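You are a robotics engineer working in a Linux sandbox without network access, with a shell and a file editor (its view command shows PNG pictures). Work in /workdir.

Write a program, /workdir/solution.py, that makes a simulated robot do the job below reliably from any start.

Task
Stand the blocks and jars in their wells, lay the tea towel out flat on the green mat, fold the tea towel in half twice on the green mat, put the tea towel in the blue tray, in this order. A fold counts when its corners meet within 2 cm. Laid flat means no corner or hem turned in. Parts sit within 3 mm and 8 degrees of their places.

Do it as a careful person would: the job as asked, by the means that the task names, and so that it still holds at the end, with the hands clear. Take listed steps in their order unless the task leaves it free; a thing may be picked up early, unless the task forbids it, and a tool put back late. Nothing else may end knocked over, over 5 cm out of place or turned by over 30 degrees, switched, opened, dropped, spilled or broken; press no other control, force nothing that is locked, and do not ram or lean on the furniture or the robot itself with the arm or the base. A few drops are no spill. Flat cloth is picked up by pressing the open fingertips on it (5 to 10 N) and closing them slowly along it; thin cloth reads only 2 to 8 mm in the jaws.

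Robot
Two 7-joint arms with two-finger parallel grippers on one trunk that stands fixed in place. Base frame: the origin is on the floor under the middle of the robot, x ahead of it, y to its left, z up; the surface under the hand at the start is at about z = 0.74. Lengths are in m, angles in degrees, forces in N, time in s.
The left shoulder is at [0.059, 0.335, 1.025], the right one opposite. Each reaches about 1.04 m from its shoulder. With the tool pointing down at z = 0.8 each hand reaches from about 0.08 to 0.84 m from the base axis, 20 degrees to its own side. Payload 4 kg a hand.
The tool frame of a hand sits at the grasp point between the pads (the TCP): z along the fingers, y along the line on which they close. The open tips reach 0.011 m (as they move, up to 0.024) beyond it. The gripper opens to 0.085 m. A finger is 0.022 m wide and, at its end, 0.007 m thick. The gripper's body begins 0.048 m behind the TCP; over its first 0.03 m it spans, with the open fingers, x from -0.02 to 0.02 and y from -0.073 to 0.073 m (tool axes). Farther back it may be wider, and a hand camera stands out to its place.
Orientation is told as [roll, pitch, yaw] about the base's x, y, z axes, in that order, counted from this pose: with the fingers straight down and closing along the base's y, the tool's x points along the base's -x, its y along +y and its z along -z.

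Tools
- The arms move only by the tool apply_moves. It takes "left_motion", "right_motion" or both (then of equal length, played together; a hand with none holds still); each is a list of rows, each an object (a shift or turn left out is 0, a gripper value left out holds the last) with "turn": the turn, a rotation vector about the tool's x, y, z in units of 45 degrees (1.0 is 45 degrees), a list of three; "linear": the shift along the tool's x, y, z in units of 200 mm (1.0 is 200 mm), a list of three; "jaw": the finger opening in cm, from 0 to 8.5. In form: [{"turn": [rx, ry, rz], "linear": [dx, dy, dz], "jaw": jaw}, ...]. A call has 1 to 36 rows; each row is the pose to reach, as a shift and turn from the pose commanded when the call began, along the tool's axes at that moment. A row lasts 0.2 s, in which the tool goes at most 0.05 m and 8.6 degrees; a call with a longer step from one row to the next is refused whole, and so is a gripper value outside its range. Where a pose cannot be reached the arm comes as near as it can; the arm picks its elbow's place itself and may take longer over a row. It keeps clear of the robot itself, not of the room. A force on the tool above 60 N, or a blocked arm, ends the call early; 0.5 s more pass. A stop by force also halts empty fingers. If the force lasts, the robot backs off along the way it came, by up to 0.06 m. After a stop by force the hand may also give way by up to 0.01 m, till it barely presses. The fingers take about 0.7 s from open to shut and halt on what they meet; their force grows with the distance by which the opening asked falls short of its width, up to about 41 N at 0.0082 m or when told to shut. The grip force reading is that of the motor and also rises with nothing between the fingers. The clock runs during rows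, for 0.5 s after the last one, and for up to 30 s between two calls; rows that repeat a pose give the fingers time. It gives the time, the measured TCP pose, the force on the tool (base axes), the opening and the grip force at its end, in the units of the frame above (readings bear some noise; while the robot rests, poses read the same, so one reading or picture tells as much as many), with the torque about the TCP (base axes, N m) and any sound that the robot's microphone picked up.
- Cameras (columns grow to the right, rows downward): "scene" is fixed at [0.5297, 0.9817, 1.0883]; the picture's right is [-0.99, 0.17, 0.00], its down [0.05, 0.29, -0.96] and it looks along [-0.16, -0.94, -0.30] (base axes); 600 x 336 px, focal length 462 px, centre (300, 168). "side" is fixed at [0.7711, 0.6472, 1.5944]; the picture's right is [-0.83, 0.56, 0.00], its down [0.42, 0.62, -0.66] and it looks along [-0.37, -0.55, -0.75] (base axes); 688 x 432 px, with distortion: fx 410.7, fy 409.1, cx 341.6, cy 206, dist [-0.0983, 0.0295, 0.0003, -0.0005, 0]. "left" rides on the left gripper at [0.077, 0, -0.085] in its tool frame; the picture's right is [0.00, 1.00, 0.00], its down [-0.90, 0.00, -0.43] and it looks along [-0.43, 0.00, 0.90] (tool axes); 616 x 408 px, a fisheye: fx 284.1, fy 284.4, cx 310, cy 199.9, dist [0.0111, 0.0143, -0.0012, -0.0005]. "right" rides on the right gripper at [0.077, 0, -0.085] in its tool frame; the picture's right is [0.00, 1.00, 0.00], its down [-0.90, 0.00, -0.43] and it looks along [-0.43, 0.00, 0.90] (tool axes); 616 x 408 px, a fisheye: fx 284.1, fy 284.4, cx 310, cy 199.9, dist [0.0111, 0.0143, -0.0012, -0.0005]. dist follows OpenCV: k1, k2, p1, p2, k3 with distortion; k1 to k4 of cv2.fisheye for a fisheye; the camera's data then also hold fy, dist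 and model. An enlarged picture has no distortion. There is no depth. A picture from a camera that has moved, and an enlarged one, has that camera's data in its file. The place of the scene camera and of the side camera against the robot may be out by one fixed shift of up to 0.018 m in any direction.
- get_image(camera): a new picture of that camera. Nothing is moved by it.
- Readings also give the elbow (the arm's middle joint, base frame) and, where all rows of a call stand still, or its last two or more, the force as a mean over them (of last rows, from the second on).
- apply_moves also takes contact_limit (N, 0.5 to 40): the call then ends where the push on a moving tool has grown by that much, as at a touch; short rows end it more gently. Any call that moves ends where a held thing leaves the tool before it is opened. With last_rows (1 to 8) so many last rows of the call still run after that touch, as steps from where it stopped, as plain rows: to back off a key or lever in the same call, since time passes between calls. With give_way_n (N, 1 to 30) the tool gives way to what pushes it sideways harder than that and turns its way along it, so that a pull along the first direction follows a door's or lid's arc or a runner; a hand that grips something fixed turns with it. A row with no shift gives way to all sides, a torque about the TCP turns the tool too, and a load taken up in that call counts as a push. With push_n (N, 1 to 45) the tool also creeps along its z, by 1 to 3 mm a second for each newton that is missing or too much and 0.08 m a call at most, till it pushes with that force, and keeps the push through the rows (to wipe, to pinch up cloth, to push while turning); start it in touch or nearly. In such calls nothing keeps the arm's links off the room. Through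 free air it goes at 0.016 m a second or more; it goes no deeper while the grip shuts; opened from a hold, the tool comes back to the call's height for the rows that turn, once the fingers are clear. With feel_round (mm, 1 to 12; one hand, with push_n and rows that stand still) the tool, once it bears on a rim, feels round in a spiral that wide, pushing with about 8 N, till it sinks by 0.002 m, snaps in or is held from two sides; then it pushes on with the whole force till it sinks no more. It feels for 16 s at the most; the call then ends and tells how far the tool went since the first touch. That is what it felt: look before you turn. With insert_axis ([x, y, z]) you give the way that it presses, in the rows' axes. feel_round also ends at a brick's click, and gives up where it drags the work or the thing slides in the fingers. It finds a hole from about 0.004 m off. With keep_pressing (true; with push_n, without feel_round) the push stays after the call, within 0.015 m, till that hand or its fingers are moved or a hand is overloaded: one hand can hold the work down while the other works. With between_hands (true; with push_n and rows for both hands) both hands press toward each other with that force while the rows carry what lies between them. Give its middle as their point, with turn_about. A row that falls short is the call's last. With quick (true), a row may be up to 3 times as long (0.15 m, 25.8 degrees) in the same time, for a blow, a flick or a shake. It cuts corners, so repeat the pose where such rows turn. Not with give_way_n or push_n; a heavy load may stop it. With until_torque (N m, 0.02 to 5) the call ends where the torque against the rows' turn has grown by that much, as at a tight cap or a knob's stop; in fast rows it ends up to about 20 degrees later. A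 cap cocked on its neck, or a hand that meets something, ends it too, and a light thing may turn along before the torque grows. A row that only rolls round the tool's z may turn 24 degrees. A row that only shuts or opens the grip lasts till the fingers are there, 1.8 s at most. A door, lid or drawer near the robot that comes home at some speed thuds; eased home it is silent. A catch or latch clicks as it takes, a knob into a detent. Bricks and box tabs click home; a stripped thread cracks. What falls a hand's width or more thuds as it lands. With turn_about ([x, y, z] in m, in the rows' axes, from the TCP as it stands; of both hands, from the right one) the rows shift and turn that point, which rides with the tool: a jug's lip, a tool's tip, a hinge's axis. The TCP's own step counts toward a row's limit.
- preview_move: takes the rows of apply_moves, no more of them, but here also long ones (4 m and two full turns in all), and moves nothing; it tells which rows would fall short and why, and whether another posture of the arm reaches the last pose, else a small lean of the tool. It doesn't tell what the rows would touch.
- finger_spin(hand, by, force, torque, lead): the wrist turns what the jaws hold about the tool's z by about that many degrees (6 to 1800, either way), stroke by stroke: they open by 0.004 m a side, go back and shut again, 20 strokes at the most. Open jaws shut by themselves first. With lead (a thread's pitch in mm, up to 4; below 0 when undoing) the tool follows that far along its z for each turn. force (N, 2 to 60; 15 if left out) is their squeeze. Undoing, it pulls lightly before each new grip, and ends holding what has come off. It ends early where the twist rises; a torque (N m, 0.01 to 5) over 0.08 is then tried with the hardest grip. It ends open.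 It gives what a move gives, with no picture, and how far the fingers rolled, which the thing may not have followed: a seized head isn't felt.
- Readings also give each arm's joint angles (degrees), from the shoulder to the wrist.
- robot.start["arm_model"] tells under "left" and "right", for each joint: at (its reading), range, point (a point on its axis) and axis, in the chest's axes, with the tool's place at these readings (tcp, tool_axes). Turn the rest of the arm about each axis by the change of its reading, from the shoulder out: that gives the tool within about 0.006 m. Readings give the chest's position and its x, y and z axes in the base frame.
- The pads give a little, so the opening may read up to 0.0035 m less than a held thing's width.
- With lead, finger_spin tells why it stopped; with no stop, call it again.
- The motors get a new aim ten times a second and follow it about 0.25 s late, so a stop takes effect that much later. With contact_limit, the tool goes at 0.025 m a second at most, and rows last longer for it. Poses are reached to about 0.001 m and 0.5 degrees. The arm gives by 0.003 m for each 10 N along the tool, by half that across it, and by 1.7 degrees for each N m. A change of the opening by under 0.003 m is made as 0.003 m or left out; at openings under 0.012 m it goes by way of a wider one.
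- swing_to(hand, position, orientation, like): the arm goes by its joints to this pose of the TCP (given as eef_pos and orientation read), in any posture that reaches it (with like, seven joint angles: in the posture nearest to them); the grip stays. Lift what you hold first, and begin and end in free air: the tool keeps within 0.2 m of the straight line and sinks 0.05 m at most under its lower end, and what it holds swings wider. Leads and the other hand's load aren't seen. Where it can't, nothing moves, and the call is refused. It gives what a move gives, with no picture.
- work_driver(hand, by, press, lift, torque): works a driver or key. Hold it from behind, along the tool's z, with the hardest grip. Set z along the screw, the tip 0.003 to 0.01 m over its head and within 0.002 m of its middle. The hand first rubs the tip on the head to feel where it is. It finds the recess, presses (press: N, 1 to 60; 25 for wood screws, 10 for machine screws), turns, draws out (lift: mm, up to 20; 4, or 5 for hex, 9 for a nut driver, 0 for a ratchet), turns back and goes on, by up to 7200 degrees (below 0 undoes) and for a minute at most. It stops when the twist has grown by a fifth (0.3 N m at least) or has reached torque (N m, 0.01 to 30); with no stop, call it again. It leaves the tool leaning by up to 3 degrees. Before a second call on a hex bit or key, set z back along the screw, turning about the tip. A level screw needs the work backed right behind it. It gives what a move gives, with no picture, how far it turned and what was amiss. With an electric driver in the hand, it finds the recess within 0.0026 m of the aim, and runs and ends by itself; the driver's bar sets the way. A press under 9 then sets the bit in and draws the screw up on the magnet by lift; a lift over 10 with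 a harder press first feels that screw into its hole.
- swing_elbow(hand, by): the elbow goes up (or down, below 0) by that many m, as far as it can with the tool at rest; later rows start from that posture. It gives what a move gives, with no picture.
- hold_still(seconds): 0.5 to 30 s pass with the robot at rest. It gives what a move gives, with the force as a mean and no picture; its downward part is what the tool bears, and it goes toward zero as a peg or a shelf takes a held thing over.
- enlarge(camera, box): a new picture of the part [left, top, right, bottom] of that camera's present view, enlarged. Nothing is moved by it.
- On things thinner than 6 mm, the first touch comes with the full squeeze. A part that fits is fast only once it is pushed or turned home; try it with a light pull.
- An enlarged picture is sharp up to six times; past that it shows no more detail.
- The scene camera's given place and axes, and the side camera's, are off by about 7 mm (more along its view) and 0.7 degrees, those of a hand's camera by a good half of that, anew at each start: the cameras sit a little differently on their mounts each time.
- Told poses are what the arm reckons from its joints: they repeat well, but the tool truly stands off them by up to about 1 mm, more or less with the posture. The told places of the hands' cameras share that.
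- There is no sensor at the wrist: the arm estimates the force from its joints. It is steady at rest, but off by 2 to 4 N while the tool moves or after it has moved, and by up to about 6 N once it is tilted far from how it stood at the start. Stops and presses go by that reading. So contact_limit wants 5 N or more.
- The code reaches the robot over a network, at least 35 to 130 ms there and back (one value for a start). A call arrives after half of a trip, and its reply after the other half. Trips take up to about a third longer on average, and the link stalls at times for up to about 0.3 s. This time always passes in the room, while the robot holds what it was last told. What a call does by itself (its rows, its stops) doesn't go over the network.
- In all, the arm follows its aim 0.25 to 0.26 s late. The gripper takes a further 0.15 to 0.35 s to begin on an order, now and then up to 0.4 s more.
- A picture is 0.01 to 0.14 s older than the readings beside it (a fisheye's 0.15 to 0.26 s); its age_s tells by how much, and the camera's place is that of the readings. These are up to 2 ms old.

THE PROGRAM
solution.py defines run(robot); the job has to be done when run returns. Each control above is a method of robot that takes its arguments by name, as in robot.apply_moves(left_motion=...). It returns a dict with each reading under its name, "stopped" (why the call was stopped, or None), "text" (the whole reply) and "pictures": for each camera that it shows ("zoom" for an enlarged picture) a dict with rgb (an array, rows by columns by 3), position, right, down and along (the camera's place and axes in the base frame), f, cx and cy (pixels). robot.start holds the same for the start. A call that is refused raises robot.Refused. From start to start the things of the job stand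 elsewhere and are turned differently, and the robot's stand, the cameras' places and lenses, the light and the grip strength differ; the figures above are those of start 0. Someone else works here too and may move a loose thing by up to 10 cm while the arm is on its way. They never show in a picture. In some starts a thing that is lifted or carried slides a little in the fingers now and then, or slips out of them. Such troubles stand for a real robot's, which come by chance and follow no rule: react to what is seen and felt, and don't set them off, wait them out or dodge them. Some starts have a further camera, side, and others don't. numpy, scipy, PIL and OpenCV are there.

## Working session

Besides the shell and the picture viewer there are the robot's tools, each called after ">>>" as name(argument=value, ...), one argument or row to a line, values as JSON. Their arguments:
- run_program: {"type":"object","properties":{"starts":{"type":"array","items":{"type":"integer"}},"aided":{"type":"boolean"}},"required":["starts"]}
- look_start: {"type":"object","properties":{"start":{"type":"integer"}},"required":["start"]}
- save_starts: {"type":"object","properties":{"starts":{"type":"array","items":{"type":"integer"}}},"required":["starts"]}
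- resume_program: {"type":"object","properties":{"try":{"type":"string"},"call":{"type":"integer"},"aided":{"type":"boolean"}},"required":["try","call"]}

Start 0 reads:
time_s: 0.0
left_eef_pos: [0.459, 0.5378, 1.098]
left_orientation: [0.0, 0.0, 0.1]
left_ft_force: [0.0, 0.0, 0.0]
left_moment: [0.0, 0.0, 0.0]
left_width: 0.0853
left_grip_force: 0.1
left_joint angles: [-6.6, 19.9, 31.9, 74.8, -10.4, 88.1, -142.8]
left_elbow: [0.2051, 0.353, 1.4189]
right_eef_pos: [0.3763, 0.0054, 1.0714]
right_orientation: [0.1, -0.1, 0.0]
right_ft_force: [0.0, 0.0, 0.0]
right_moment: [0.0, 0.0, 0.0]
right_width: 0.0853
right_grip_force: 0.0
right_joint angles: [47.3, 20.6, 1.2, 76.2, -0.4, 83.1, 133.8]
right_elbow: [0.1649, -0.2249, 1.4191]
chest position: [0.0, -0.0, 1.0248]
chest axes: [[1.0, 0.0, 0.0], [0.0, 1.0, 0.0], [0.0, 0.0, 1.0]]
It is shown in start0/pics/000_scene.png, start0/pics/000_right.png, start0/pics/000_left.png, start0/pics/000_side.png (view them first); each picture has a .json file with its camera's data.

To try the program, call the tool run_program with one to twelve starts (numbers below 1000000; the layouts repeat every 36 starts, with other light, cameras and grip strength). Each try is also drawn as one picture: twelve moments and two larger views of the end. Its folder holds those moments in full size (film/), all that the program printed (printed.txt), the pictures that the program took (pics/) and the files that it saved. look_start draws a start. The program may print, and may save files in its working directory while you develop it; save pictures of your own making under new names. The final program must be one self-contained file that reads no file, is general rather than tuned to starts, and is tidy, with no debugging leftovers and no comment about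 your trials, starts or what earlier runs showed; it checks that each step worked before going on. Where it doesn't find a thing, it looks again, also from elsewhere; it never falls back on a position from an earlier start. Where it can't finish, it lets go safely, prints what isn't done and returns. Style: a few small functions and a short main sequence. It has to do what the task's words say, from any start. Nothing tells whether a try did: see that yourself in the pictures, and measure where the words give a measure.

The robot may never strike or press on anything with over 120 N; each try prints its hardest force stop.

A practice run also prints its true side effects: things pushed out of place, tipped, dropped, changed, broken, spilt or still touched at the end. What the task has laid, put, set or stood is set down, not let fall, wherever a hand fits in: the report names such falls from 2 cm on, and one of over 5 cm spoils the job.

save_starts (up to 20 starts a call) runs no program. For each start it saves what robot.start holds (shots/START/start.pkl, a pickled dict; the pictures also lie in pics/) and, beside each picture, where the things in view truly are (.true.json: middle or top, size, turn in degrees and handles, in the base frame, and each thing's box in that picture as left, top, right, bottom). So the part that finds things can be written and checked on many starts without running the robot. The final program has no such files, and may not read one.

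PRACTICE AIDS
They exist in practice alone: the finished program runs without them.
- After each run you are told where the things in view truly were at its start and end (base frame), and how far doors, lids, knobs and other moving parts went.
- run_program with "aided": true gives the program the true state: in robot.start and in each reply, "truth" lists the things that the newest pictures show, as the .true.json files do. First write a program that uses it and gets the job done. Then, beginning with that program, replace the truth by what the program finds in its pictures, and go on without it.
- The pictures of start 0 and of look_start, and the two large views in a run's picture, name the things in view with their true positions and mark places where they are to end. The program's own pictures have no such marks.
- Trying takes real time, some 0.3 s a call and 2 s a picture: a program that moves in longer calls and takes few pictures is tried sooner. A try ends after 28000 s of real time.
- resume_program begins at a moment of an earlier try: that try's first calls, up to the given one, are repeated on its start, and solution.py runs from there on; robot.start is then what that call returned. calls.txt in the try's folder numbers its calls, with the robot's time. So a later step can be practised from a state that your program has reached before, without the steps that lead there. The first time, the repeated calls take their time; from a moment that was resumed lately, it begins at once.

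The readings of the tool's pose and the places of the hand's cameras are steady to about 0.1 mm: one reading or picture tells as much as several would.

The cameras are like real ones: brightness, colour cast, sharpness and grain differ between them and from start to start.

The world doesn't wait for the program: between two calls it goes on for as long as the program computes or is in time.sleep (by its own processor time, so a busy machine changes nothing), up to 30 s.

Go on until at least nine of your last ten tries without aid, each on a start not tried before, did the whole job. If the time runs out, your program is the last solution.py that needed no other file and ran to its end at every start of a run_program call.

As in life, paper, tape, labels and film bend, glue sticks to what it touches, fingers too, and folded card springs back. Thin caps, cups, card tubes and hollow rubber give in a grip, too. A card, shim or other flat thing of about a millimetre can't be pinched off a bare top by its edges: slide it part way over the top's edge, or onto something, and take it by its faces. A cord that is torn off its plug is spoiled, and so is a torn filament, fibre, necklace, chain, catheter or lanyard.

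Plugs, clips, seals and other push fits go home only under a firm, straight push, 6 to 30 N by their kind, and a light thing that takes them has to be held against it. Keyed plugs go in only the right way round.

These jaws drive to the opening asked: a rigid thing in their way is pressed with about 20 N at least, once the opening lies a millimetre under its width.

```bash
cd /workdir; ls -laR . | head -50; cat start0/pics/*.json; nproc; free -g; python3 -V; pip list 2>/dev/null
```

```text
.:
total 16
drwxr-xr-x  4 agent agent 4096 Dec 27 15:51 .
drwxr-xr-x 22 root  root  4096 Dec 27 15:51 ..
drwxr-xr-x  2 agent agent 4096 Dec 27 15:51 pics
drwxr-xr-x  3 agent agent 4096 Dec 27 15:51 start0

./pics:
total 8
drwxr-xr-x 2 agent agent 4096 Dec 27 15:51 .
drwxr-xr-x 4 agent agent 4096 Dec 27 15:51 ..

./start0:
total 12
drwxr-xr-x 3 agent agent 4096 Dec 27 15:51 .
drwxr-xr-x 4 agent agent 4096 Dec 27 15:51 ..
drwxr-xr-x 2 agent agent 4096 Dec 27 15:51 pics

./start0/pics:
total 1308
drwxr-xr-x 2 agent agent   4096 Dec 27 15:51 .
drwxr-xr-x 3 agent agent   4096 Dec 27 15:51 ..
-rw-r--r-- 1 agent agent    269 Jan  1  1970 000_left.json
-rw-r--r-- 1 agent agent 292026 Jan  1  1970 000_left.png
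-rw-r--r-- 1 agent agent    272 Jan  1  1970 000_right.json
-rw-r--r-- 1 agent agent 319232 Jan  1  1970 000_right.png
-rw-r--r-- 1 agent agent    198 Jan  1  1970 000_scene.json
-rw-r--r-- 1 agent agent 290170 Jan  1  1970 000_scene.png
-rw-r--r-- 1 agent agent    276 Jan  1  1970 000_side.json
-rw-r--r-- 1 agent agent 409312 Jan  1  1970 000_side.png
{"position": [0.3822, 0.5376, 1.1825], "right": [-0.0, 1.0, -0.0005], "down": [0.903, 0.0002, 0.4297], "along": [0.4298, -0.0004, -0.903], "f": 284.1, "cx": 310.0, "cy": 199.9, "fy": 284.4, "dist": [0.0111, 0.0143, -0.0012, -0.0005], "model": "fisheye", "age_s": 0.234}{"position": [0.2993, 0.0045, 1.1573], "right": [0.0014, 1.0, 0.0023], "down": [0.9026, -0.0022, 0.4304], "along": [0.4304, 0.0014, -0.9026], "f": 284.1, "cx": 310.0, "cy": 199.9, "fy": 284.4, "dist": [0.0111, 0.0143, -0.0012, -0.0005], "model": "fisheye", "age_s": 0.243}{"position": [0.5297, 0.9817, 1.0883], "right": [-0.9862, 0.1653, 0.0], "down": [0.0489, 0.2916, -0.9553], "along": [-0.1579, -0.9422, -0.2956], "f": 461.6, "cx": 300.0, "cy": 168.0, "age_s": 0.104}{"position": [0.7711, 0.6472, 1.5944], "right": [-0.8308, 0.5566, 0.0], "down": [0.416, 0.6209, -0.6643], "along": [-0.3698, -0.5519, -0.7474], "f": 410.7, "cx": 341.6, "cy": 206.0, "fy": 409.1, "dist": [-0.0983, 0.0295, 0.0003, -0.0005, 0], "model": "radial", "age_s": 0.053}2
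               total        used        free      shared  buff/cache   available
Mem:               3           0           3           0           0           3
Swap:              0           0           0
Python 3.13.15
```

View /workdir/start0/pics/000_scene.png

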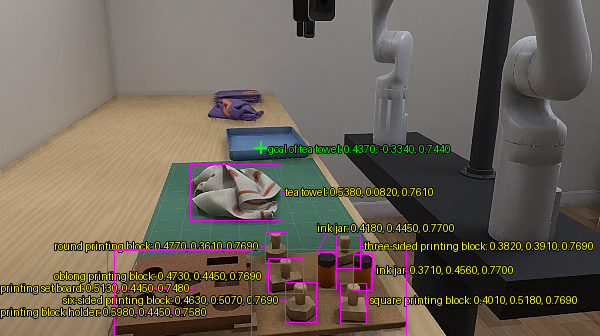

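View /workdir/start0/pics/000_right.png

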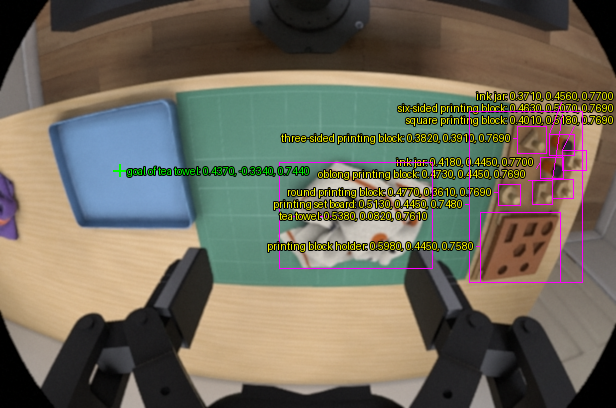

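View /workdir/start0/pics/000_left.png

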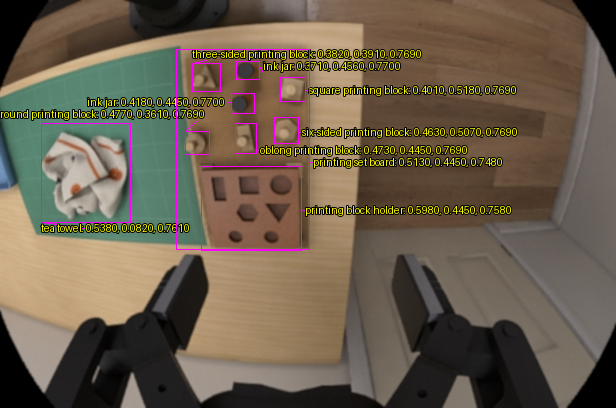

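View /workdir/start0/pics/000_side.png

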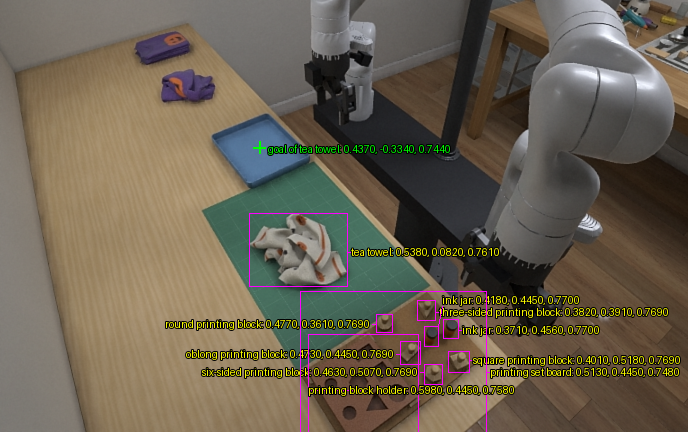

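>>> save_starts(
  starts=[0,1,2,3,4,5,6,7,8,9,10,11,12,13,14,15,16,17,18,19],
)

```text
shots/0: start.pkl, pics/000_scene.true.json, pics/000_right.true.json, pics/000_left.true.json, pics/000_side.true.json
shots/1: start.pkl, pics/000_scene.true.json, pics/000_right.true.json, pics/000_left.true.json, pics/000_side.true.json
shots/2: start.pkl, pics/000_scene.true.json, pics/000_right.true.json, pics/000_left.true.json, pics/000_side.true.json
shots/3: start.pkl, pics/000_scene.true.json, pics/000_right.true.json, pics/000_left.true.json, pics/000_side.true.json
shots/4: start.pkl, pics/000_scene.true.json, pics/000_right.true.json, pics/000_left.true.json, pics/000_side.true.json
shots/5: start.pkl, pics/000_scene.true.json, pics/000_right.true.json, pics/000_left.true.json, pics/000_side.true.json
shots/6: start.pkl, pics/000_scene.true.json, pics/000_right.true.json, pics/000_left.true.json, pics/000_side.true.json
shots/7: start.pkl, pics/000_scene.true.json, pics/000_right.true.json, pics/000_left.true.json, pics/000_side.true.json
shots/8: start.pkl, pics/000_scene.true.json, pics/000_right.true.json, pics/000_left.true.json, pics/000_side.true.json
shots/9: start.pkl, pics/000_scene.true.json, pics/000_right.true.json, pics/000_left.true.json, pics/000_side.true.json
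shots/10: start.pkl, pics/000_scene.true.json, pics/000_right.true.json, pics/000_left.true.json, pics/000_side.true.json
shots/11: start.pkl, pics/000_scene.true.json, pics/000_right.true.json, pics/000_left.true.json, pics/000_side.true.json
shots/12: start.pkl, pics/000_scene.true.json, pics/000_right.true.json, pics/000_left.true.json, pics/000_side.true.json
shots/13: start.pkl, pics/000_scene.true.json, pics/000_right.true.json, pics/000_left.true.json, pics/000_side.true.json
shots/14: start.pkl, pics/000_scene.true.json, pics/000_right.true.json, pics/000_left.true.json, pics/000_side.true.json
shots/15: start.pkl, pics/000_scene.true.json, pics/000_right.true.json, pics/000_left.true.json, pics/000_side.true.json
shots/16: start.pkl, pics/000_scene.true.json, pics/000_right.true.json, pics/000_left.true.json, pics/000_side.true.json
shots/17: start.pkl, pics/000_scene.true.json, pics/000_right.true.json, pics/000_left.true.json, pics/000_side.true.json
shots/18: start.pkl, pics/000_scene.true.json, pics/000_right.true.json, pics/000_left.true.json, pics/000_side.true.json
shots/19: start.pkl, pics/000_scene.true.json, pics/000_right.true.json, pics/000_left.true.json, pics/000_side.true.json
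```

```bash
cd /workdir; ls; ls shots/0 shots/0/*; ls pics | head -20; cat shots/0/pics/*left*.true.json 2>/dev/null | head -100; python3 -c "import cv2, scipy, numpy; print(cv2.__version__, scipy.__version__, numpy.__version__)"; python3 -c "import matplotlib"; python3 -c "import numba"; which gcc g++ cc
```

```text
pics
shots
start0
shots/0/start.pkl

shots/0:
pics
start.pkl

shots/0/pics:
000_left.json
000_left.png
000_left.true.json
000_right.json
000_right.png
000_right.true.json
000_scene.json
000_scene.png
000_scene.true.json
000_side.json
000_side.png
000_side.true.json
{"time_s": 0.0, "things": [{"name": "round printing block", "centre": [0.477, 0.361, 0.769], "size": [0.034, 0.034, 0.04], "yaw": 76.0, "tilt": 0, "foot_top_z": [0.749, 0.789], "box": [185, 131, 209, 154]}, {"name": "square printing block", "centre": [0.401, 0.518, 0.769], "size": [0.03, 0.03, 0.04], "yaw": 77.0, "tilt": 0, "foot_top_z": [0.749, 0.789], "box": [280, 77, 305, 101]}, {"name": "oblong printing block", "centre": [0.473, 0.445, 0.769], "size": [0.02, 0.042, 0.04], "yaw": -82.0, "tilt": 0, "foot_top_z": [0.749, 0.789], "box": [235, 123, 256, 153]}, {"name": "three-sided printing block", "centre": [0.382, 0.391, 0.769], "size": [0.04, 0.034, 0.04], "yaw": -40.0, "tilt": 0, "foot_top_z": [0.749, 0.789], "box": [192, 63, 220, 91]}, {"name": "six-sided printing block", "centre": [0.463, 0.507, 0.769], "size": [0.037, 0.032, 0.04], "yaw": -78.0, "tilt": 0, "foot_top_z": [0.749, 0.789], "box": [274, 117, 298, 143]}, {"name": "ink jar", "centre": [0.418, 0.445, 0.77], "size": [0.024, 0.024, 0.042], "yaw": -90.0, "tilt": 0, "foot_top_z": [0.749, 0.791], "box": [231, 93, 254, 113]}, {"name": "ink jar", "centre": [0.371, 0.456, 0.77], "size": [0.024, 0.024, 0.042], "yaw": -80.0, "tilt": 0, "foot_top_z":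 [0.749, 0.791], "box": [236, 61, 259, 79]}, {"name": "tea towel", "centre": [0.538, 0.082, 0.761], "corners": [[0.433, 0.043, 0.745], [0.629, -0.006, 0.752], [0.613, 0.142, 0.766], [0.465, 0.201, 0.741]], "top_z": 0.817, "own_corners": [[0.566, -0.049, 0.741], [0.603, 0.098, 0.741], [0.464, 0.17, 0.741], [0.493, 0.039, 0.741]], "lies_open": 0.24, "box": [41, 123, 130, 222]}, {"name": "green mat", "top": [0.503, 0.07, 0.74], "size": [0.54, 0.37], "yaw": -90.0}, {"name": "linen tray", "top": [0.437, -0.334, 0.744], "size": [0.274, 0.209], "yaw": -88.0}, {"name": "printing set board", "centre": [0.513, 0.445, 0.748], "size": [0.19, 0.345, 0.016], "yaw": -90.0, "tilt": 0, "foot_top_z": [0.74, 0.756], "box": [176, 49, 309, 249]}, {"name": "printing block holder", "centre": [0.598, 0.445, 0.758], "size": [0.16, 0.15, 0.018], "yaw": -90.0, "tilt": 0, "foot_top_z": [0.749, 0.767], "box": [201, 166, 301, 250]}]}4.12.0 1.16.1 2.3.5Traceback (most recent call last):
  File "<string>", line 1, in <module>
    import matplotlib
ModuleNotFoundError: No module named 'matplotlib'
Traceback (most recent call last):
  File "<string>", line 1, in <module>
    import numba
ModuleNotFoundError: No module named 'numba'
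which: no gcc in (/usr/local/sbin:/usr/local/bin:/usr/sbin:/usr/bin:/sbin:/bin)
which: no g++ in (/usr/local/sbin:/usr/local/bin:/usr/sbin:/usr/bin:/sbin:/bin)
which: no cc in (/usr/local/sbin:/usr/local/bin:/usr/sbin:/usr/bin:/sbin:/bin)
```

```bash
cd /workdir; cat > /tmp/a.py <<'E'
import pickle, json, numpy as np, cv2, glob
s=pickle.load(open('shots/0/start.pkl','rb'))
for k,v in s.items():
    if k=='pictures':
        for c,p in v.items(): print(c,{a:(b if a!='rgb' else b.shape) for a,b in p.items()})
    else: print(k,repr(v)[:2500])
for i in range(20):
    s=pickle.load(open(f'shots/{i}/start.pkl','rb'))
    T={}
    for f in glob.glob(f'shots/{i}/pics/*.true.json'):
        for t in json.load(open(f))['things']:
            T[t['name']+str(t.get('centre',''))]=t
    print('---',i,s['left_eef_pos'],s['right_eef_pos'],s['chest position'] if 'chest position' in s else '', [(c,p['rgb'].shape[:2],round(p['f']),p.get('model')) for c,p in s['pictures'].items()])
    for t in T.values():
        if 'block' in t['name'] and 'holder' not in t['name'] or 'jar' in t['name']: continue
        print('   ',{k:v for k,v in t.items() if k not in('box','corners','tilt')})
E
python3 /tmp/a.py
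```

```text
stopped None
text 'time_s: 0.0\nleft_eef_pos: [0.459, 0.5378, 1.098]\nleft_orientation: [0.0, 0.0, 0.1]\nleft_ft_force: [0.0, 0.0, 0.0]\nleft_moment: [0.0, 0.0, 0.0]\nleft_width: 0.0853\nleft_grip_force: 0.1\nleft_joint angles: [-6.6, 19.9, 31.9, 74.8, -10.4, 88.1, -142.8]\nleft_elbow: [0.2051, 0.353, 1.4189]\nright_eef_pos: [0.3763, 0.0054, 1.0714]\nright_orientation: [0.1, -0.1, 0.0]\nright_ft_force: [0.0, 0.0, 0.0]\nright_moment: [0.0, 0.0, 0.0]\nright_width: 0.0853\nright_grip_force: 0.0\nright_joint angles: [47.3, 20.6, 1.2, 76.2, -0.4, 83.1, 133.8]\nright_elbow: [0.1649, -0.2249, 1.4191]\nchest position: [0.0, -0.0, 1.0248]\nchest axes: [[1.0, 0.0, 0.0], [0.0, 1.0, 0.0], [0.0, 0.0, 1.0]]'
time_s 0.0
left_eef_pos [0.459, 0.5378, 1.098]
left_orientation [0.0, 0.0, 0.1]
left_ft_force [0.0, 0.0, 0.0]
left_moment [0.0, 0.0, 0.0]
left_width 0.0853
left_grip_force 0.1
left_joint angles [-6.6, 19.9, 31.9, 74.8, -10.4, 88.1, -142.8]
left_elbow [0.2051, 0.353, 1.4189]
right_eef_pos [0.3763, 0.0054, 1.0714]
right_orientation [0.1, -0.1, 0.0]
right_ft_force [0.0, 0.0, 0.0]
right_moment [0.0, 0.0, 0.0]
right_width 0.0853
right_grip_force 0.0
right_joint angles [47.3, 20.6, 1.2, 76.2, -0.4, 83.1, 133.8]
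right_elbow [0.1649, -0.2249, 1.4191]
chest position [0.0, -0.0, 1.0248]
chest axes [[1.0, 0.0, 0.0], [0.0, 1.0, 0.0], [0.0, 0.0, 1.0]]
scene {'position': array([0.5297, 0.9817, 1.0883]), 'right': array([-0.9862,  0.1653,  0.    ]), 'down': array([ 0.0489,  0.2916, -0.9553]), 'along': array([-0.1579, -0.9422, -0.2956]), 'f': 461.6, 'cx': 300.0, 'cy': 168.0, 'age_s': 0.104, 'rgb': (336, 600, 3)}
right {'position': array([0.2993, 0.0045, 1.1573]), 'right': array([0.0014, 1.    , 0.0023]), 'down': array([ 0.9026, -0.0022,  0.4304]), 'along': array([ 0.4304,  0.0014, -0.9026]), 'f': 284.1, 'cx': 310.0, 'cy': 199.9, 'fy': 284.4, 'dist': array([ 0.0111,  0.0143, -0.0012, -0.0005]), 'model': 'fisheye', 'age_s': 0.243, 'rgb': (408, 616, 3)}
left {'position': array([0.3822, 0.5376, 1.1825]), 'right': array([-0.e+00,  1.e+00, -5.e-04]), 'down': array([9.030e-01, 2.000e-04, 4.297e-01]), 'along': array([ 4.298e-01, -4.000e-04, -9.030e-01]), 'f': 284.1, 'cx': 310.0, 'cy': 199.9, 'fy': 284.4, 'dist': array([ 0.0111,  0.0143, -0.0012, -0.0005]), 'model': 'fisheye', 'age_s': 0.234, 'rgb': (408, 616, 3)}
side {'position': array([0.7711, 0.6472, 1.5944]), 'right': array([-0.8308,  0.5566,  0.    ]), 'down': array([ 0.416 ,  0.6209, -0.6643]), 'along': array([-0.3698, -0.5519, -0.7474]), 'f': 410.7, 'cx': 341.6, 'cy': 206.0, 'fy': 409.1, 'dist': array([-0.0983,  0.0295,  0.0003, -0.0005,  0.    ]), 'model': 'radial', 'age_s': 0.053, 'rgb': (432, 688, 3)}
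arm_model {'left': {'at': [-6.57, 19.93, 31.92, 74.83, -10.44, 88.1, -142.78], 'range': [[-175.0, 175.0], [-126.0, 126.0], [-175.0, 175.0], [2.0, 145.0], [-175.0, 175.0], [-117.0, 117.0], [-175.0, 175.0]], 'point': [[0.06, 0.33, -0.1284], [0.0594, 0.3353, 0.0], [0.1299, 0.3499, 0.1978], [0.2049, 0.3531, 0.3944], [0.3744, 0.4742, 0.3863], [0.4588, 0.5382, 0.3828], [0.459, 0.5379, 0.2154]], 'axis': [[0.0, 0.0, -1.0], [-0.1143, 0.9934, 0.0], [0.3386, 0.039, 0.9401], [-0.5909, 0.7863, 0.1802], [0.7953, 0.6053, -0.0332], [-0.6056, 0.7958, -0.0008], [0.0005, -0.0007, -1.0]], 'slides': [False, False, False, False, False, False, False], 'tcp': [0.459, 0.5378, 0.0733], 'tool_axes': [[-1.0, -0.0009, -0.0005], [-0.0009, 1.0, -0.0007], [0.0005, -0.0007, -1.0]]}, 'right': {'at': [47.26, 20.62, 1.16, 76.22, -0.44, 83.05, 133.83], 'range': [[-175.0, 175.0], [-126.0, 126.0], [-175.0, 175.0], [2.0, 145.0], [-175.0, 175.0], [-117.0, 117.0], [-175.0, 175.0]], 'point': [[0.06, -0.33, -0.1284], [0.0639, -0.3336, 0.0], [0.1189, -0.2836, 0.1969], [0.1646, -0.2247, 0.3938], [0.3034, -0.0711, 0.3689], [0.3762, 0.0048, 0.3563], [0.3762, 0.0053, 0.1889]], 'axis': [[0.0, 0.0, 1.0], [-0.7345, 0.6786, 0.0], [-0.239, -0.2587, -0.9359], [-0.7215, 0.6924, -0.0071], [-0.6881, -0.7158, 0.119], [-0.7209, 0.6931, 0.0005], [-0.0011, -0.0018, 1.0]], 'slides': [False, False, False, False, False, False, False], 'tcp': [0.3764, 0.0055, 0.0468], 'tool_axes': [[-1.0, 0.0007, -0.0011], [0.0007, 1.0, 0.0018], [0.0011, 0.0018, -1.0]]}}
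--- 0 [0.459, 0.5378, 1.098] [0.3763, 0.0054, 1.0714] [0.0, -0.0, 1.0248] [('scene', (336, 600), 462, None), ('right', (408, 616), 284, 'fisheye'), ('left', (408, 616), 284, 'fisheye'), ('side', (432, 688), 411, 'radial')]
    {'name': 'tea towel', 'centre': [0.538, 0.082, 0.761], 'top_z': 0.817, 'own_corners': [[0.566, -0.049, 0.741], [0.603, 0.098, 0.741], [0.464, 0.17, 0.741], [0.493, 0.039, 0.741]], 'lies_open': 0.24}
    {'name': 'green mat', 'top': [0.503, 0.07, 0.74], 'size': [0.54, 0.37], 'yaw': -90.0}
    {'name': 'linen tray', 'top': [0.437, -0.334, 0.744], 'size': [0.274, 0.209], 'yaw': -88.0}
    {'name': 'printing set board', 'centre': [0.513, 0.445, 0.748], 'size': [0.19, 0.345, 0.016], 'yaw': -90.0, 'foot_top_z': [0.74, 0.756]}
    {'name': 'printing block holder', 'centre': [0.598, 0.445, 0.758], 'size': [0.16, 0.15, 0.018], 'yaw': -90.0, 'foot_top_z': [0.749, 0.767]}
--- 1 [0.441, 0.6095, 1.0503] [0.3734, 0.0494, 1.002] [-0.0001, 0.0001, 1.0249] [('scene', (336, 600), 462, None), ('right', (408, 616), 284, 'fisheye'), ('left', (408, 616), 284, 'fisheye'), ('side', (432, 688), 426, 'radial')]
    {'name': 'tea towel', 'centre': [0.428, 0.127, 0.759], 'top_z': 0.817, 'own_corners': [[0.486, -0.002, 0.741], [0.491, 0.15, 0.742], [0.338, 0.188, 0.741], [0.368, 0.06, 0.745]], 'lies_open': 0.25}
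    {'name': 'green mat', 'top': [0.403, 0.12, 0.74], 'size': [0.54, 0.37], 'yaw': -90.0}
    {'name': 'linen tray', 'top': [0.331, -0.222, 0.744], 'size': [0.274, 0.209], 'yaw': -93.0}
    {'name': 'printing block holder', 'centre': [0.498, 0.495, 0.758], 'size': [0.16, 0.15, 0.018], 'yaw': -90.0, 'foot_top_z': [0.749, 0.767]}
    {'name': 'printing set board', 'centre': [0.413, 0.495, 0.748], 'size': [0.19, 0.345, 0.016], 'yaw': -90.0, 'foot_top_z': [0.74, 0.756]}
    {'name': 'blue tray', 'centre': [0.331, -0.222, 0.755], 'size': [0.28, 0.215, 0.03], 'yaw': -93.0, 'foot_top_z': [0.74, 0.77]}
--- 2 [0.4789, 0.4136, 1.0604] [0.4549, -0.0689, 1.0398] [0.0001, -0.0, 1.025] [('scene', (336, 600), 405, None), ('right', (408, 616), 284, 'fisheye'), ('left', (408, 616), 284, 'fisheye'), ('side', (432, 688), 375, 'radial')]
    {'name': 'tea towel', 'centre': [0.536, 0.034, 0.762], 'top_z': 0.813, 'own_corners': [[0.577, -0.088, 0.741], [0.58, 0.077, 0.741], [0.445, 0.108, 0.741], [0.5, -0.067, 0.741]], 'lies_open': 0.23}
    {'name': 'green mat', 'top': [0.553, 0.02, 0.74], 'size': [0.54, 0.37], 'yaw': -90.0}
    {'name': 'linen tray', 'top': [0.486, -0.36, 0.744], 'size': [0.274, 0.209], 'yaw': -94.0}
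    {'name': 'printing set board', 'centre': [0.563, 0.395, 0.748], 'size': [0.19, 0.345, 0.016], 'yaw': -90.0, 'foot_top_z': [0.74, 0.756]}
    {'name': 'printing block holder', 'centre': [0.648, 0.395, 0.758], 'size': [0.16, 0.15, 0.018], 'yaw': -90.0, 'foot_top_z': [0.749, 0.767]}
    {'name': 'blue tray', 'centre': [0.486, -0.36, 0.755], 'size': [0.28, 0.215, 0.03], 'yaw': -94.0, 'foot_top_z': [0.74, 0.77]}
--- 3 [0.4047, 0.5208, 1.0986] [0.3731, 0.0464, 0.989] [-0.0, 0.0001, 1.0249] [('scene', (336, 600), 412, None), ('right', (408, 616), 284, 'fisheye'), ('left', (408, 616), 284, 'fisheye'), ('side', (432, 688), 404, 'radial')]
    {'name': 'tea towel', 'centre': [0.449, 0.057, 0.759], 'top_z': 0.813, 'own_corners': [[0.467, -0.078, 0.741], [0.512, 0.065, 0.741], [0.387, 0.152, 0.741], [0.38, -0.001, 0.743]], 'lies_open': 0.26}
    {'name': 'green mat', 'top': [0.403, 0.07, 0.74], 'size': [0.54, 0.37], 'yaw': -90.0}
    {'name': 'linen tray', 'top': [0.343, -0.331, 0.744], 'size': [0.274, 0.209], 'yaw': -87.0}
    {'name': 'printing set board', 'centre': [0.413, 0.445, 0.748], 'size': [0.19, 0.345, 0.016], 'yaw': -90.0, 'foot_top_z': [0.74, 0.756]}
    {'name': 'printing block holder', 'centre': [0.498, 0.445, 0.758], 'size': [0.16, 0.15, 0.018], 'yaw': -90.0, 'foot_top_z': [0.749, 0.767]}
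    {'name': 'blue tray', 'centre': [0.343, -0.331, 0.755], 'size': [0.28, 0.215, 0.03], 'yaw': -87.0, 'foot_top_z': [0.74, 0.77]}
--- 4 [0.4517, 0.4494, 1.0878] [0.3755, 0.0245, 1.0559] [0.0, -0.0002, 1.0248] [('scene', (336, 600), 462, None), ('right', (408, 616), 284, 'fisheye'), ('left', (408, 616), 284, 'fisheye'), ('side', (432, 688), 400, 'radial')]
    {'name': 'tea towel', 'centre': [0.469, 0.083, 0.76], 'top_z': 0.808, 'own_corners': [[0.474, -0.05, 0.741], [0.528, 0.093, 0.742], [0.4, 0.171, 0.741], [0.475, 0.005, 0.781]], 'lies_open': 0.23}
    {'name': 'green mat', 'top': [0.403, 0.02, 0.74], 'size': [0.54, 0.37], 'yaw': -90.0}
    {'name': 'linen tray', 'top': [0.345, -0.342, 0.744], 'size': [0.274, 0.209], 'yaw': -94.0}
    {'name': 'printing block holder', 'centre': [0.498, 0.395, 0.758], 'size': [0.16, 0.15, 0.018], 'yaw': -90.0, 'foot_top_z': [0.749, 0.767]}
    {'name': 'printing set board', 'centre': [0.413, 0.395, 0.748], 'size': [0.19, 0.345, 0.016], 'yaw': -90.0, 'foot_top_z': [0.74, 0.756]}
--- 5 [0.5252, 0.539, 1.0083] [0.3756, 0.0076, 1.0901] [0.0001, 0.0, 1.0248] [('scene', (336, 600), 376, None), ('right', (408, 616), 284, 'fisheye'), ('left', (408, 616), 284, 'fisheye'), ('side', (432, 688), 503, 'radial')]
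    {'name': 'tea towel', 'centre': [0.496, 0.106, 0.759], 'top_z': 0.811, 'own_corners': [[0.502, -0.041, 0.741], [0.563, 0.095, 0.741], [0.438, 0.203, 0.741], [0.43, 0.088, 0.741]], 'lies_open': 0.25}
    {'name': 'green mat', 'top': [0.453, 0.07, 0.74], 'size': [0.54, 0.37], 'yaw': -90.0}
    {'name': 'linen tray', 'top': [0.383, -0.333, 0.744], 'size': [0.274, 0.209], 'yaw': -89.0}
    {'name': 'printing block holder', 'centre': [0.548, 0.445, 0.758], 'size': [0.16, 0.15, 0.018], 'yaw': -90.0, 'foot_top_z': [0.749, 0.767]}
    {'name': 'printing set board', 'centre': [0.463, 0.445, 0.748], 'size': [0.19, 0.345, 0.016], 'yaw': -90.0, 'foot_top_z': [0.74, 0.756]}
--- 6 [0.4958, 0.5687, 1.0741] [0.3746, 0.0353, 0.9916] [-0.0002, -0.0001, 1.0248] [('scene', (336, 600), 462, None), ('right', (408, 616), 284, 'fisheye'), ('left', (408, 616), 284, 'fisheye'), ('side', (432, 688), 481, 'radial')]
    {'name': 'tea towel', 'centre': [0.496, 0.223, 0.758], 'top_z': 0.805, 'own_corners': [[0.542, 0.087, 0.741], [0.544, 0.256, 0.741], [0.411, 0.294, 0.741], [0.456, 0.174, 0.743]], 'lies_open': 0.24}
    {'name': 'green mat', 'top': [0.503, 0.12, 0.74], 'size': [0.54, 0.37], 'yaw': -90.0}
    {'name': 'linen tray', 'top': [0.436, -0.342, 0.744], 'size': [0.274, 0.209], 'yaw': -90.0}
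    {'name': 'printing set board', 'centre': [0.513, 0.495, 0.748], 'size': [0.19, 0.345, 0.016], 'yaw': -90.0, 'foot_top_z': [0.74, 0.756]}
    {'name': 'printing block holder', 'centre': [0.598, 0.495, 0.758], 'size': [0.16, 0.15, 0.018], 'yaw': -90.0, 'foot_top_z': [0.749, 0.767]}
--- 7 [0.3504, 0.5116, 1.0295] [0.3746, 0.0336, 1.0185] [0.0001, 0.0002, 1.0246] [('scene', (336, 600), 455, None), ('right', (408, 616), 284, 'fisheye'), ('left', (408, 616), 284, 'fisheye'), ('side', (432, 688), 405, 'radial')]
    {'name': 'tea towel', 'centre': [0.542, 0.165, 0.76], 'top_z': 0.822, 'own_corners': [[0.561, 0.021, 0.741], [0.602, 0.188, 0.741], [0.487, 0.256, 0.741], [0.476, 0.145, 0.741]], 'lies_open': 0.26}
    {'name': 'green mat', 'top': [0.503, 0.12, 0.74], 'size': [0.54, 0.37], 'yaw': -90.0}
    {'name': 'linen tray', 'top': [0.437, -0.308, 0.744], 'size': [0.274, 0.209], 'yaw': -90.0}
    {'name': 'printing set board', 'centre': [0.513, 0.495, 0.748], 'size': [0.19, 0.345, 0.016], 'yaw': -90.0, 'foot_top_z': [0.74, 0.756]}
    {'name': 'printing block holder', 'centre': [0.598, 0.495, 0.758], 'size': [0.16, 0.15, 0.018], 'yaw': -90.0, 'foot_top_z': [0.749, 0.767]}
    {'name': 'blue tray', 'centre': [0.437, -0.308, 0.755], 'size': [0.28, 0.215, 0.03], 'yaw': -90.0, 'foot_top_z': [0.74, 0.77]}
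--- 8 [0.432, 0.4552, 1.0752] [0.3762, -0.015, 1.0433] [-0.0001, -0.0, 1.0247] [('scene', (336, 600), 462, None), ('right', (408, 616), 284, 'fisheye'), ('left', (408, 616), 284, 'fisheye'), ('side', (432, 688), 490, 'radial')]
    {'name': 'tea towel', 'centre': [0.536, 0.095, 0.758], 'top_z': 0.803, 'own_corners': [[0.587, -0.026, 0.741], [0.594, 0.127, 0.741], [0.444, 0.149, 0.741], [0.473, -0.019, 0.741]], 'lies_open': 0.25}
    {'name': 'green mat', 'top': [0.553, 0.07, 0.74], 'size': [0.54, 0.37], 'yaw': -90.0}
    {'name': 'linen tray', 'top': [0.498, -0.365, 0.744], 'size': [0.274, 0.209], 'yaw': -92.0}
    {'name': 'printing set board', 'centre': [0.563, 0.445, 0.748], 'size': [0.19, 0.345, 0.016], 'yaw': -90.0, 'foot_top_z': [0.74, 0.756]}
    {'name': 'printing block holder', 'centre': [0.648, 0.445, 0.758], 'size': [0.16, 0.15, 0.018], 'yaw': -90.0, 'foot_top_z': [0.749, 0.767]}
--- 9 [0.3473, 0.4739, 0.9893] [0.3726, 0.0495, 1.0541] [-0.0, 0.0, 1.0247] [('scene', (336, 600), 462, None), ('right', (408, 616), 284, 'fisheye'), ('left', (408, 616), 284, 'fisheye'), ('side', (432, 688), 455, 'radial')]
    {'name': 'tea towel', 'centre': [0.448, 0.142, 0.758], 'top_z': 0.808, 'own_corners': [[0.452, -0.008, 0.741], [0.509, 0.159, 0.741], [0.403, 0.249, 0.741], [0.387, 0.127, 0.743]], 'lies_open': 0.27}
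    {'name': 'green mat', 'top': [0.403, 0.12, 0.74], 'size': [0.54, 0.37], 'yaw': -90.0}
    {'name': 'linen tray', 'top': [0.344, -0.227, 0.744], 'size': [0.274, 0.209], 'yaw': -91.0}
    {'name': 'printing set board', 'centre': [0.413, 0.495, 0.748], 'size': [0.19, 0.345, 0.016], 'yaw': -90.0, 'foot_top_z': [0.74, 0.756]}
    {'name': 'printing block holder', 'centre': [0.498, 0.495, 0.758], 'size': [0.16, 0.15, 0.018], 'yaw': -90.0, 'foot_top_z': [0.749, 0.767]}
    {'name': 'blue tray', 'centre': [0.344, -0.227, 0.755], 'size': [0.28, 0.215, 0.03], 'yaw': -91.0, 'foot_top_z': [0.74, 0.77]}
--- 10 [0.4811, 0.5849, 1.0344] [0.376, 0.0016, 1.0201] [-0.0001, -0.0, 1.0249] [('scene', (336, 600), 355, None), ('right', (408, 616), 284, 'fisheye'), ('left', (408, 616), 284, 'fisheye'), ('side', (432, 688), 410, 'radial')]
    {'name': 'tea towel', 'centre': [0.529, 0.127, 0.761], 'top_z': 0.818, 'own_corners': [[0.584, -0.001, 0.741], [0.591, 0.135, 0.742], [0.438, 0.196, 0.741], [0.463, 0.069, 0.741]], 'lies_open': 0.25}
    {'name': 'green mat', 'top': [0.553, 0.07, 0.74], 'size': [0.54, 0.37], 'yaw': -90.0}
    {'name': 'linen tray', 'top': [0.491, -0.356, 0.744], 'size': [0.274, 0.209], 'yaw': -94.0}
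    {'name': 'printing set board', 'centre': [0.563, 0.445, 0.748], 'size': [0.19, 0.345, 0.016], 'yaw': -90.0, 'foot_top_z': [0.74, 0.756]}
    {'name': 'printing block holder', 'centre': [0.648, 0.445, 0.758], 'size': [0.16, 0.15, 0.018], 'yaw': -90.0, 'foot_top_z': [0.749, 0.767]}
--- 11 [0.4438, 0.598, 0.996] [0.3737, 0.0464, 1.0295] [-0.0001, -0.0, 1.0249] [('scene', (336, 600), 359, None), ('right', (408, 616), 284, 'fisheye'), ('left', (408, 616), 284, 'fisheye'), ('side', (432, 688), 421, 'radial')]
    {'name': 'tea towel', 'centre': [0.51, 0.169, 0.765], 'top_z': 0.816, 'own_corners': [[0.526, 0.034, 0.741], [0.572, 0.17, 0.741], [0.446, 0.268, 0.741], [0.469, 0.128, 0.741]], 'lies_open': 0.2}
    {'name': 'green mat', 'top': [0.503, 0.12, 0.74], 'size': [0.54, 0.37], 'yaw': -90.0}
    {'name': 'linen tray', 'top': [0.44, -0.299, 0.744], 'size': [0.274, 0.209], 'yaw': -85.0}
    {'name': 'printing set board', 'centre': [0.513, 0.495, 0.748], 'size': [0.19, 0.345, 0.016], 'yaw': -90.0, 'foot_top_z': [0.74, 0.756]}
    {'name': 'printing block holder', 'centre': [0.598, 0.495, 0.758], 'size': [0.16, 0.15, 0.018], 'yaw': -90.0, 'foot_top_z': [0.749, 0.767]}
--- 12 [0.3979, 0.5504, 1.0986] [0.3748, 0.031, 1.0139] [0.0002, 0.0001, 1.0248] [('scene', (336, 600), 369, None), ('right', (408, 616), 284, 'fisheye'), ('left', (408, 616), 284, 'fisheye'), ('side', (432, 688), 444, 'radial')]
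    {'name': 'tea towel', 'centre': [0.504, 0.149, 0.762], 'top_z': 0.824, 'own_corners': [[0.54, 0.007, 0.741], [0.554, 0.171, 0.741], [0.4, 0.222, 0.741], [0.529, 0.178, 0.821]], 'lies_open': 0.21}
    {'name': 'green mat', 'top': [0.453, 0.12, 0.74], 'size': [0.54, 0.37], 'yaw': -90.0}
    {'name': 'linen tray', 'top': [0.382, -0.324, 0.744], 'size': [0.274, 0.209], 'yaw': -91.0}
    {'name': 'printing set board', 'centre': [0.463, 0.495, 0.748], 'size': [0.19, 0.345, 0.016], 'yaw': -90.0, 'foot_top_z': [0.74, 0.756]}
    {'name': 'printing block holder', 'centre': [0.548, 0.495, 0.758], 'size': [0.16, 0.15, 0.018], 'yaw': -90.0, 'foot_top_z': [0.749, 0.767]}
    {'name': 'blue tray', 'centre': [0.382, -0.324, 0.755], 'size': [0.28, 0.215, 0.03], 'yaw': -91.0, 'foot_top_z': [0.74, 0.77]}
--- 13 [0.454, 0.6002, 1.0773] [0.3748, 0.033, 1.064] [0.0, 0.0002, 1.0247] [('scene', (336, 600), 441, None), ('right', (408, 616), 284, 'fisheye'), ('left', (408, 616), 284, 'fisheye'), ('side', (432, 688), 384, 'radial')]
    {'name': 'tea towel', 'centre': [0.472, 0.168, 0.759], 'top_z': 0.811, 'own_corners': [[0.498, 0.027, 0.741], [0.531, 0.187, 0.741], [0.402, 0.264, 0.741], [0.405, 0.152, 0.741]], 'lies_open': 0.26}
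    {'name': 'green mat', 'top': [0.503, 0.12, 0.74], 'size': [0.54, 0.37], 'yaw': -90.0}
    {'name': 'linen tray', 'top': [0.436, -0.293, 0.744], 'size': [0.274, 0.209], 'yaw': -87.0}
    {'name': 'printing set board', 'centre': [0.513, 0.495, 0.748], 'size': [0.19, 0.345, 0.016], 'yaw': -90.0, 'foot_top_z': [0.74, 0.756]}
    {'name': 'printing block holder', 'centre': [0.598, 0.495, 0.758], 'size': [0.16, 0.15, 0.018], 'yaw': -90.0, 'foot_top_z': [0.749, 0.767]}
--- 14 [0.4272, 0.3355, 1.0904] [0.3762, -0.0103, 1.0147] [-0.0, 0.0001, 1.0248] [('scene', (336, 600), 462, None), ('right', (408, 616), 284, 'fisheye'), ('left', (408, 616), 284, 'fisheye'), ('side', (432, 688), 401, 'radial')]
    {'name': 'tea towel', 'centre': [0.572, 0.043, 0.761], 'top_z': 0.807, 'own_corners': [[0.609, -0.079, 0.741], [0.633, 0.046, 0.742], [0.479, 0.11, 0.741], [0.534, -0.009, 0.745]], 'lies_open': 0.21}
    {'name': 'green mat', 'top': [0.503, 0.02, 0.74], 'size': [0.54, 0.37], 'yaw': -90.0}
    {'name': 'linen tray', 'top': [0.431, -0.384, 0.744], 'size': [0.274, 0.209], 'yaw': -88.0}
    {'name': 'printing set board', 'centre': [0.513, 0.395, 0.748], 'size': [0.19, 0.345, 0.016], 'yaw': -90.0, 'foot_top_z': [0.74, 0.756]}
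    {'name': 'printing block holder', 'centre': [0.598, 0.395, 0.758], 'size': [0.16, 0.15, 0.018], 'yaw': -90.0, 'foot_top_z': [0.749, 0.767]}
--- 15 [0.4696, 0.4159, 1.0438] [0.4558, -0.0569, 1.0228] [-0.0001, 0.0001, 1.0248] [('scene', (336, 600), 428, None), ('right', (408, 616), 284, 'fisheye'), ('left', (408, 616), 284, 'fisheye'), ('side', (432, 688), 395, 'radial')]
    {'name': 'tea towel', 'centre': [0.596, 0.033, 0.759], 'top_z': 0.817, 'own_corners': [[0.633, -0.105, 0.741], [0.656, 0.031, 0.742], [0.518, 0.104, 0.741], [0.507, 0.021, 0.741]], 'lies_open': 0.23}
    {'name': 'green mat', 'top': [0.553, 0.02, 0.74], 'size': [0.54, 0.37], 'yaw': -90.0}
    {'name': 'linen tray', 'top': [0.482, -0.386, 0.744], 'size': [0.274, 0.209], 'yaw': -92.0}
    {'name': 'printing set board', 'centre': [0.563, 0.395, 0.748], 'size': [0.19, 0.345, 0.016], 'yaw': -90.0, 'foot_top_z': [0.74, 0.756]}
    {'name': 'printing block holder', 'centre': [0.648, 0.395, 0.758], 'size': [0.16, 0.15, 0.018], 'yaw': -90.0, 'foot_top_z': [0.749, 0.767]}
    {'name': 'blue tray', 'centre': [0.482, -0.386, 0.755], 'size': [0.28, 0.215, 0.03], 'yaw': -92.0, 'foot_top_z': [0.74, 0.77]}
--- 16 [0.3092, 0.4467, 1.086] [0.3764, 0.0189, 0.9983] [-0.0, 0.0002, 1.0248] [('scene', (336, 600), 360, None), ('right', (408, 616), 284, 'fisheye'), ('left', (408, 616), 284, 'fisheye'), ('side', (432, 688), 529, 'radial')]
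    {'name': 'tea towel', 'centre': [0.507, 0.167, 0.76], 'top_z': 0.821, 'own_corners': [[0.562, 0.039, 0.741], [0.575, 0.169, 0.742], [0.415, 0.23, 0.741], [0.438, 0.101, 0.743]], 'lies_open': 0.27}
    {'name': 'green mat', 'top': [0.503, 0.17, 0.74], 'size': [0.54, 0.37], 'yaw': -90.0}
    {'name': 'linen tray', 'top': [0.437, -0.28, 0.744], 'size': [0.274, 0.209], 'yaw': -94.0}
    {'name': 'blue tray', 'centre': [0.437, -0.28, 0.755], 'size': [0.28, 0.215, 0.03], 'yaw': -94.0, 'foot_top_z': [0.74, 0.77]}
    {'name': 'printing set board', 'centre': [0.513, 0.545, 0.748], 'size': [0.19, 0.345, 0.016], 'yaw': -90.0, 'foot_top_z': [0.74, 0.756]}
    {'name': 'printing block holder', 'centre': [0.598, 0.545, 0.758], 'size': [0.16, 0.15, 0.018], 'yaw': -90.0, 'foot_top_z': [0.749, 0.767]}
--- 17 [0.3886, 0.5651, 1.0232] [0.3755, 0.0209, 1.0658] [-0.0001, -0.0001, 1.0249] [('scene', (336, 600), 400, None), ('right', (408, 616), 284, 'fisheye'), ('left', (408, 616), 284, 'fisheye'), ('side', (432, 688), 549, 'radial')]
    {'name': 'tea towel', 'centre': [0.387, 0.172, 0.761], 'top_z': 0.815, 'own_corners': [[0.442, 0.038, 0.741], [0.441, 0.197, 0.741], [0.3, 0.243, 0.741], [0.38, 0.101, 0.799]], 'lies_open': 0.22}
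    {'name': 'green mat', 'top': [0.403, 0.12, 0.74], 'size': [0.54, 0.37], 'yaw': -90.0}
    {'name': 'linen tray', 'top': [0.354, -0.228, 0.744], 'size': [0.274, 0.209], 'yaw': -90.0}
    {'name': 'printing set board', 'centre': [0.413, 0.495, 0.748], 'size': [0.19, 0.345, 0.016], 'yaw': -90.0, 'foot_top_z': [0.74, 0.756]}
    {'name': 'printing block holder', 'centre': [0.498, 0.495, 0.758], 'size': [0.16, 0.15, 0.018], 'yaw': -90.0, 'foot_top_z': [0.749, 0.767]}
    {'name': 'blue tray', 'centre': [0.354, -0.228, 0.755], 'size': [0.28, 0.215, 0.03], 'yaw': -90.0, 'foot_top_z': [0.74, 0.77]}
--- 18 [0.458, 0.4605, 1.018] [0.3754, -0.0176, 1.0427] [-0.0, 0.0001, 1.0248] [('scene', (336, 600), 462, None), ('right', (408, 616), 284, 'fisheye'), ('left', (408, 616), 284, 'fisheye'), ('side', (432, 688), 431, 'radial')]
    {'name': 'tea towel', 'centre': [0.558, 0.137, 0.761], 'top_z': 0.815, 'own_corners': [[0.6, 0.009, 0.741], [0.614, 0.161, 0.741], [0.466, 0.215, 0.741], [0.486, 0.079, 0.741]], 'lies_open': 0.22}
    {'name': 'green mat', 'top': [0.503, 0.07, 0.74], 'size': [0.54, 0.37], 'yaw': -90.0}
    {'name': 'linen tray', 'top': [0.44, -0.357, 0.744], 'size': [0.274, 0.209], 'yaw': -92.0}
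    {'name': 'printing set board', 'centre': [0.513, 0.445, 0.748], 'size': [0.19, 0.345, 0.016], 'yaw': -90.0, 'foot_top_z': [0.74, 0.756]}
    {'name': 'printing block holder', 'centre': [0.598, 0.445, 0.758], 'size': [0.16, 0.15, 0.018], 'yaw': -90.0, 'foot_top_z': [0.749, 0.767]}
--- 19 [0.4637, 0.421, 1.0097] [0.3761, 0.0125, 1.032] [0.0001, 0.0001, 1.0247] [('scene', (336, 600), 357, None), ('right', (408, 616), 284, 'fisheye'), ('left', (408, 616), 284, 'fisheye'), ('side', (432, 688), 428, 'radial')]
    {'name': 'tea towel', 'centre': [0.578, 0.092, 0.759], 'top_z': 0.81, 'own_corners': [[0.598, -0.037, 0.741], [0.636, 0.117, 0.741], [0.501, 0.18, 0.741], [0.587, 0.007, 0.765]], 'lies_open': 0.23}
    {'name': 'green mat', 'top': [0.503, 0.07, 0.74], 'size': [0.54, 0.37], 'yaw': -90.0}
    {'name': 'linen tray', 'top': [0.434, -0.306, 0.744], 'size': [0.274, 0.209], 'yaw': -92.0}
    {'name': 'printing set board', 'centre': [0.513, 0.445, 0.748], 'size': [0.19, 0.345, 0.016], 'yaw': -90.0, 'foot_top_z': [0.74, 0.756]}
    {'name': 'printing block holder', 'centre': [0.598, 0.445, 0.758], 'size': [0.16, 0.15, 0.018], 'yaw': -90.0, 'foot_top_z': [0.749, 0.767]}
    {'name': 'blue tray', 'centre': [0.434, -0.306, 0.755], 'size': [0.28, 0.215, 0.03], 'yaw': -92.0, 'foot_top_z': [0.74, 0.77]}
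```

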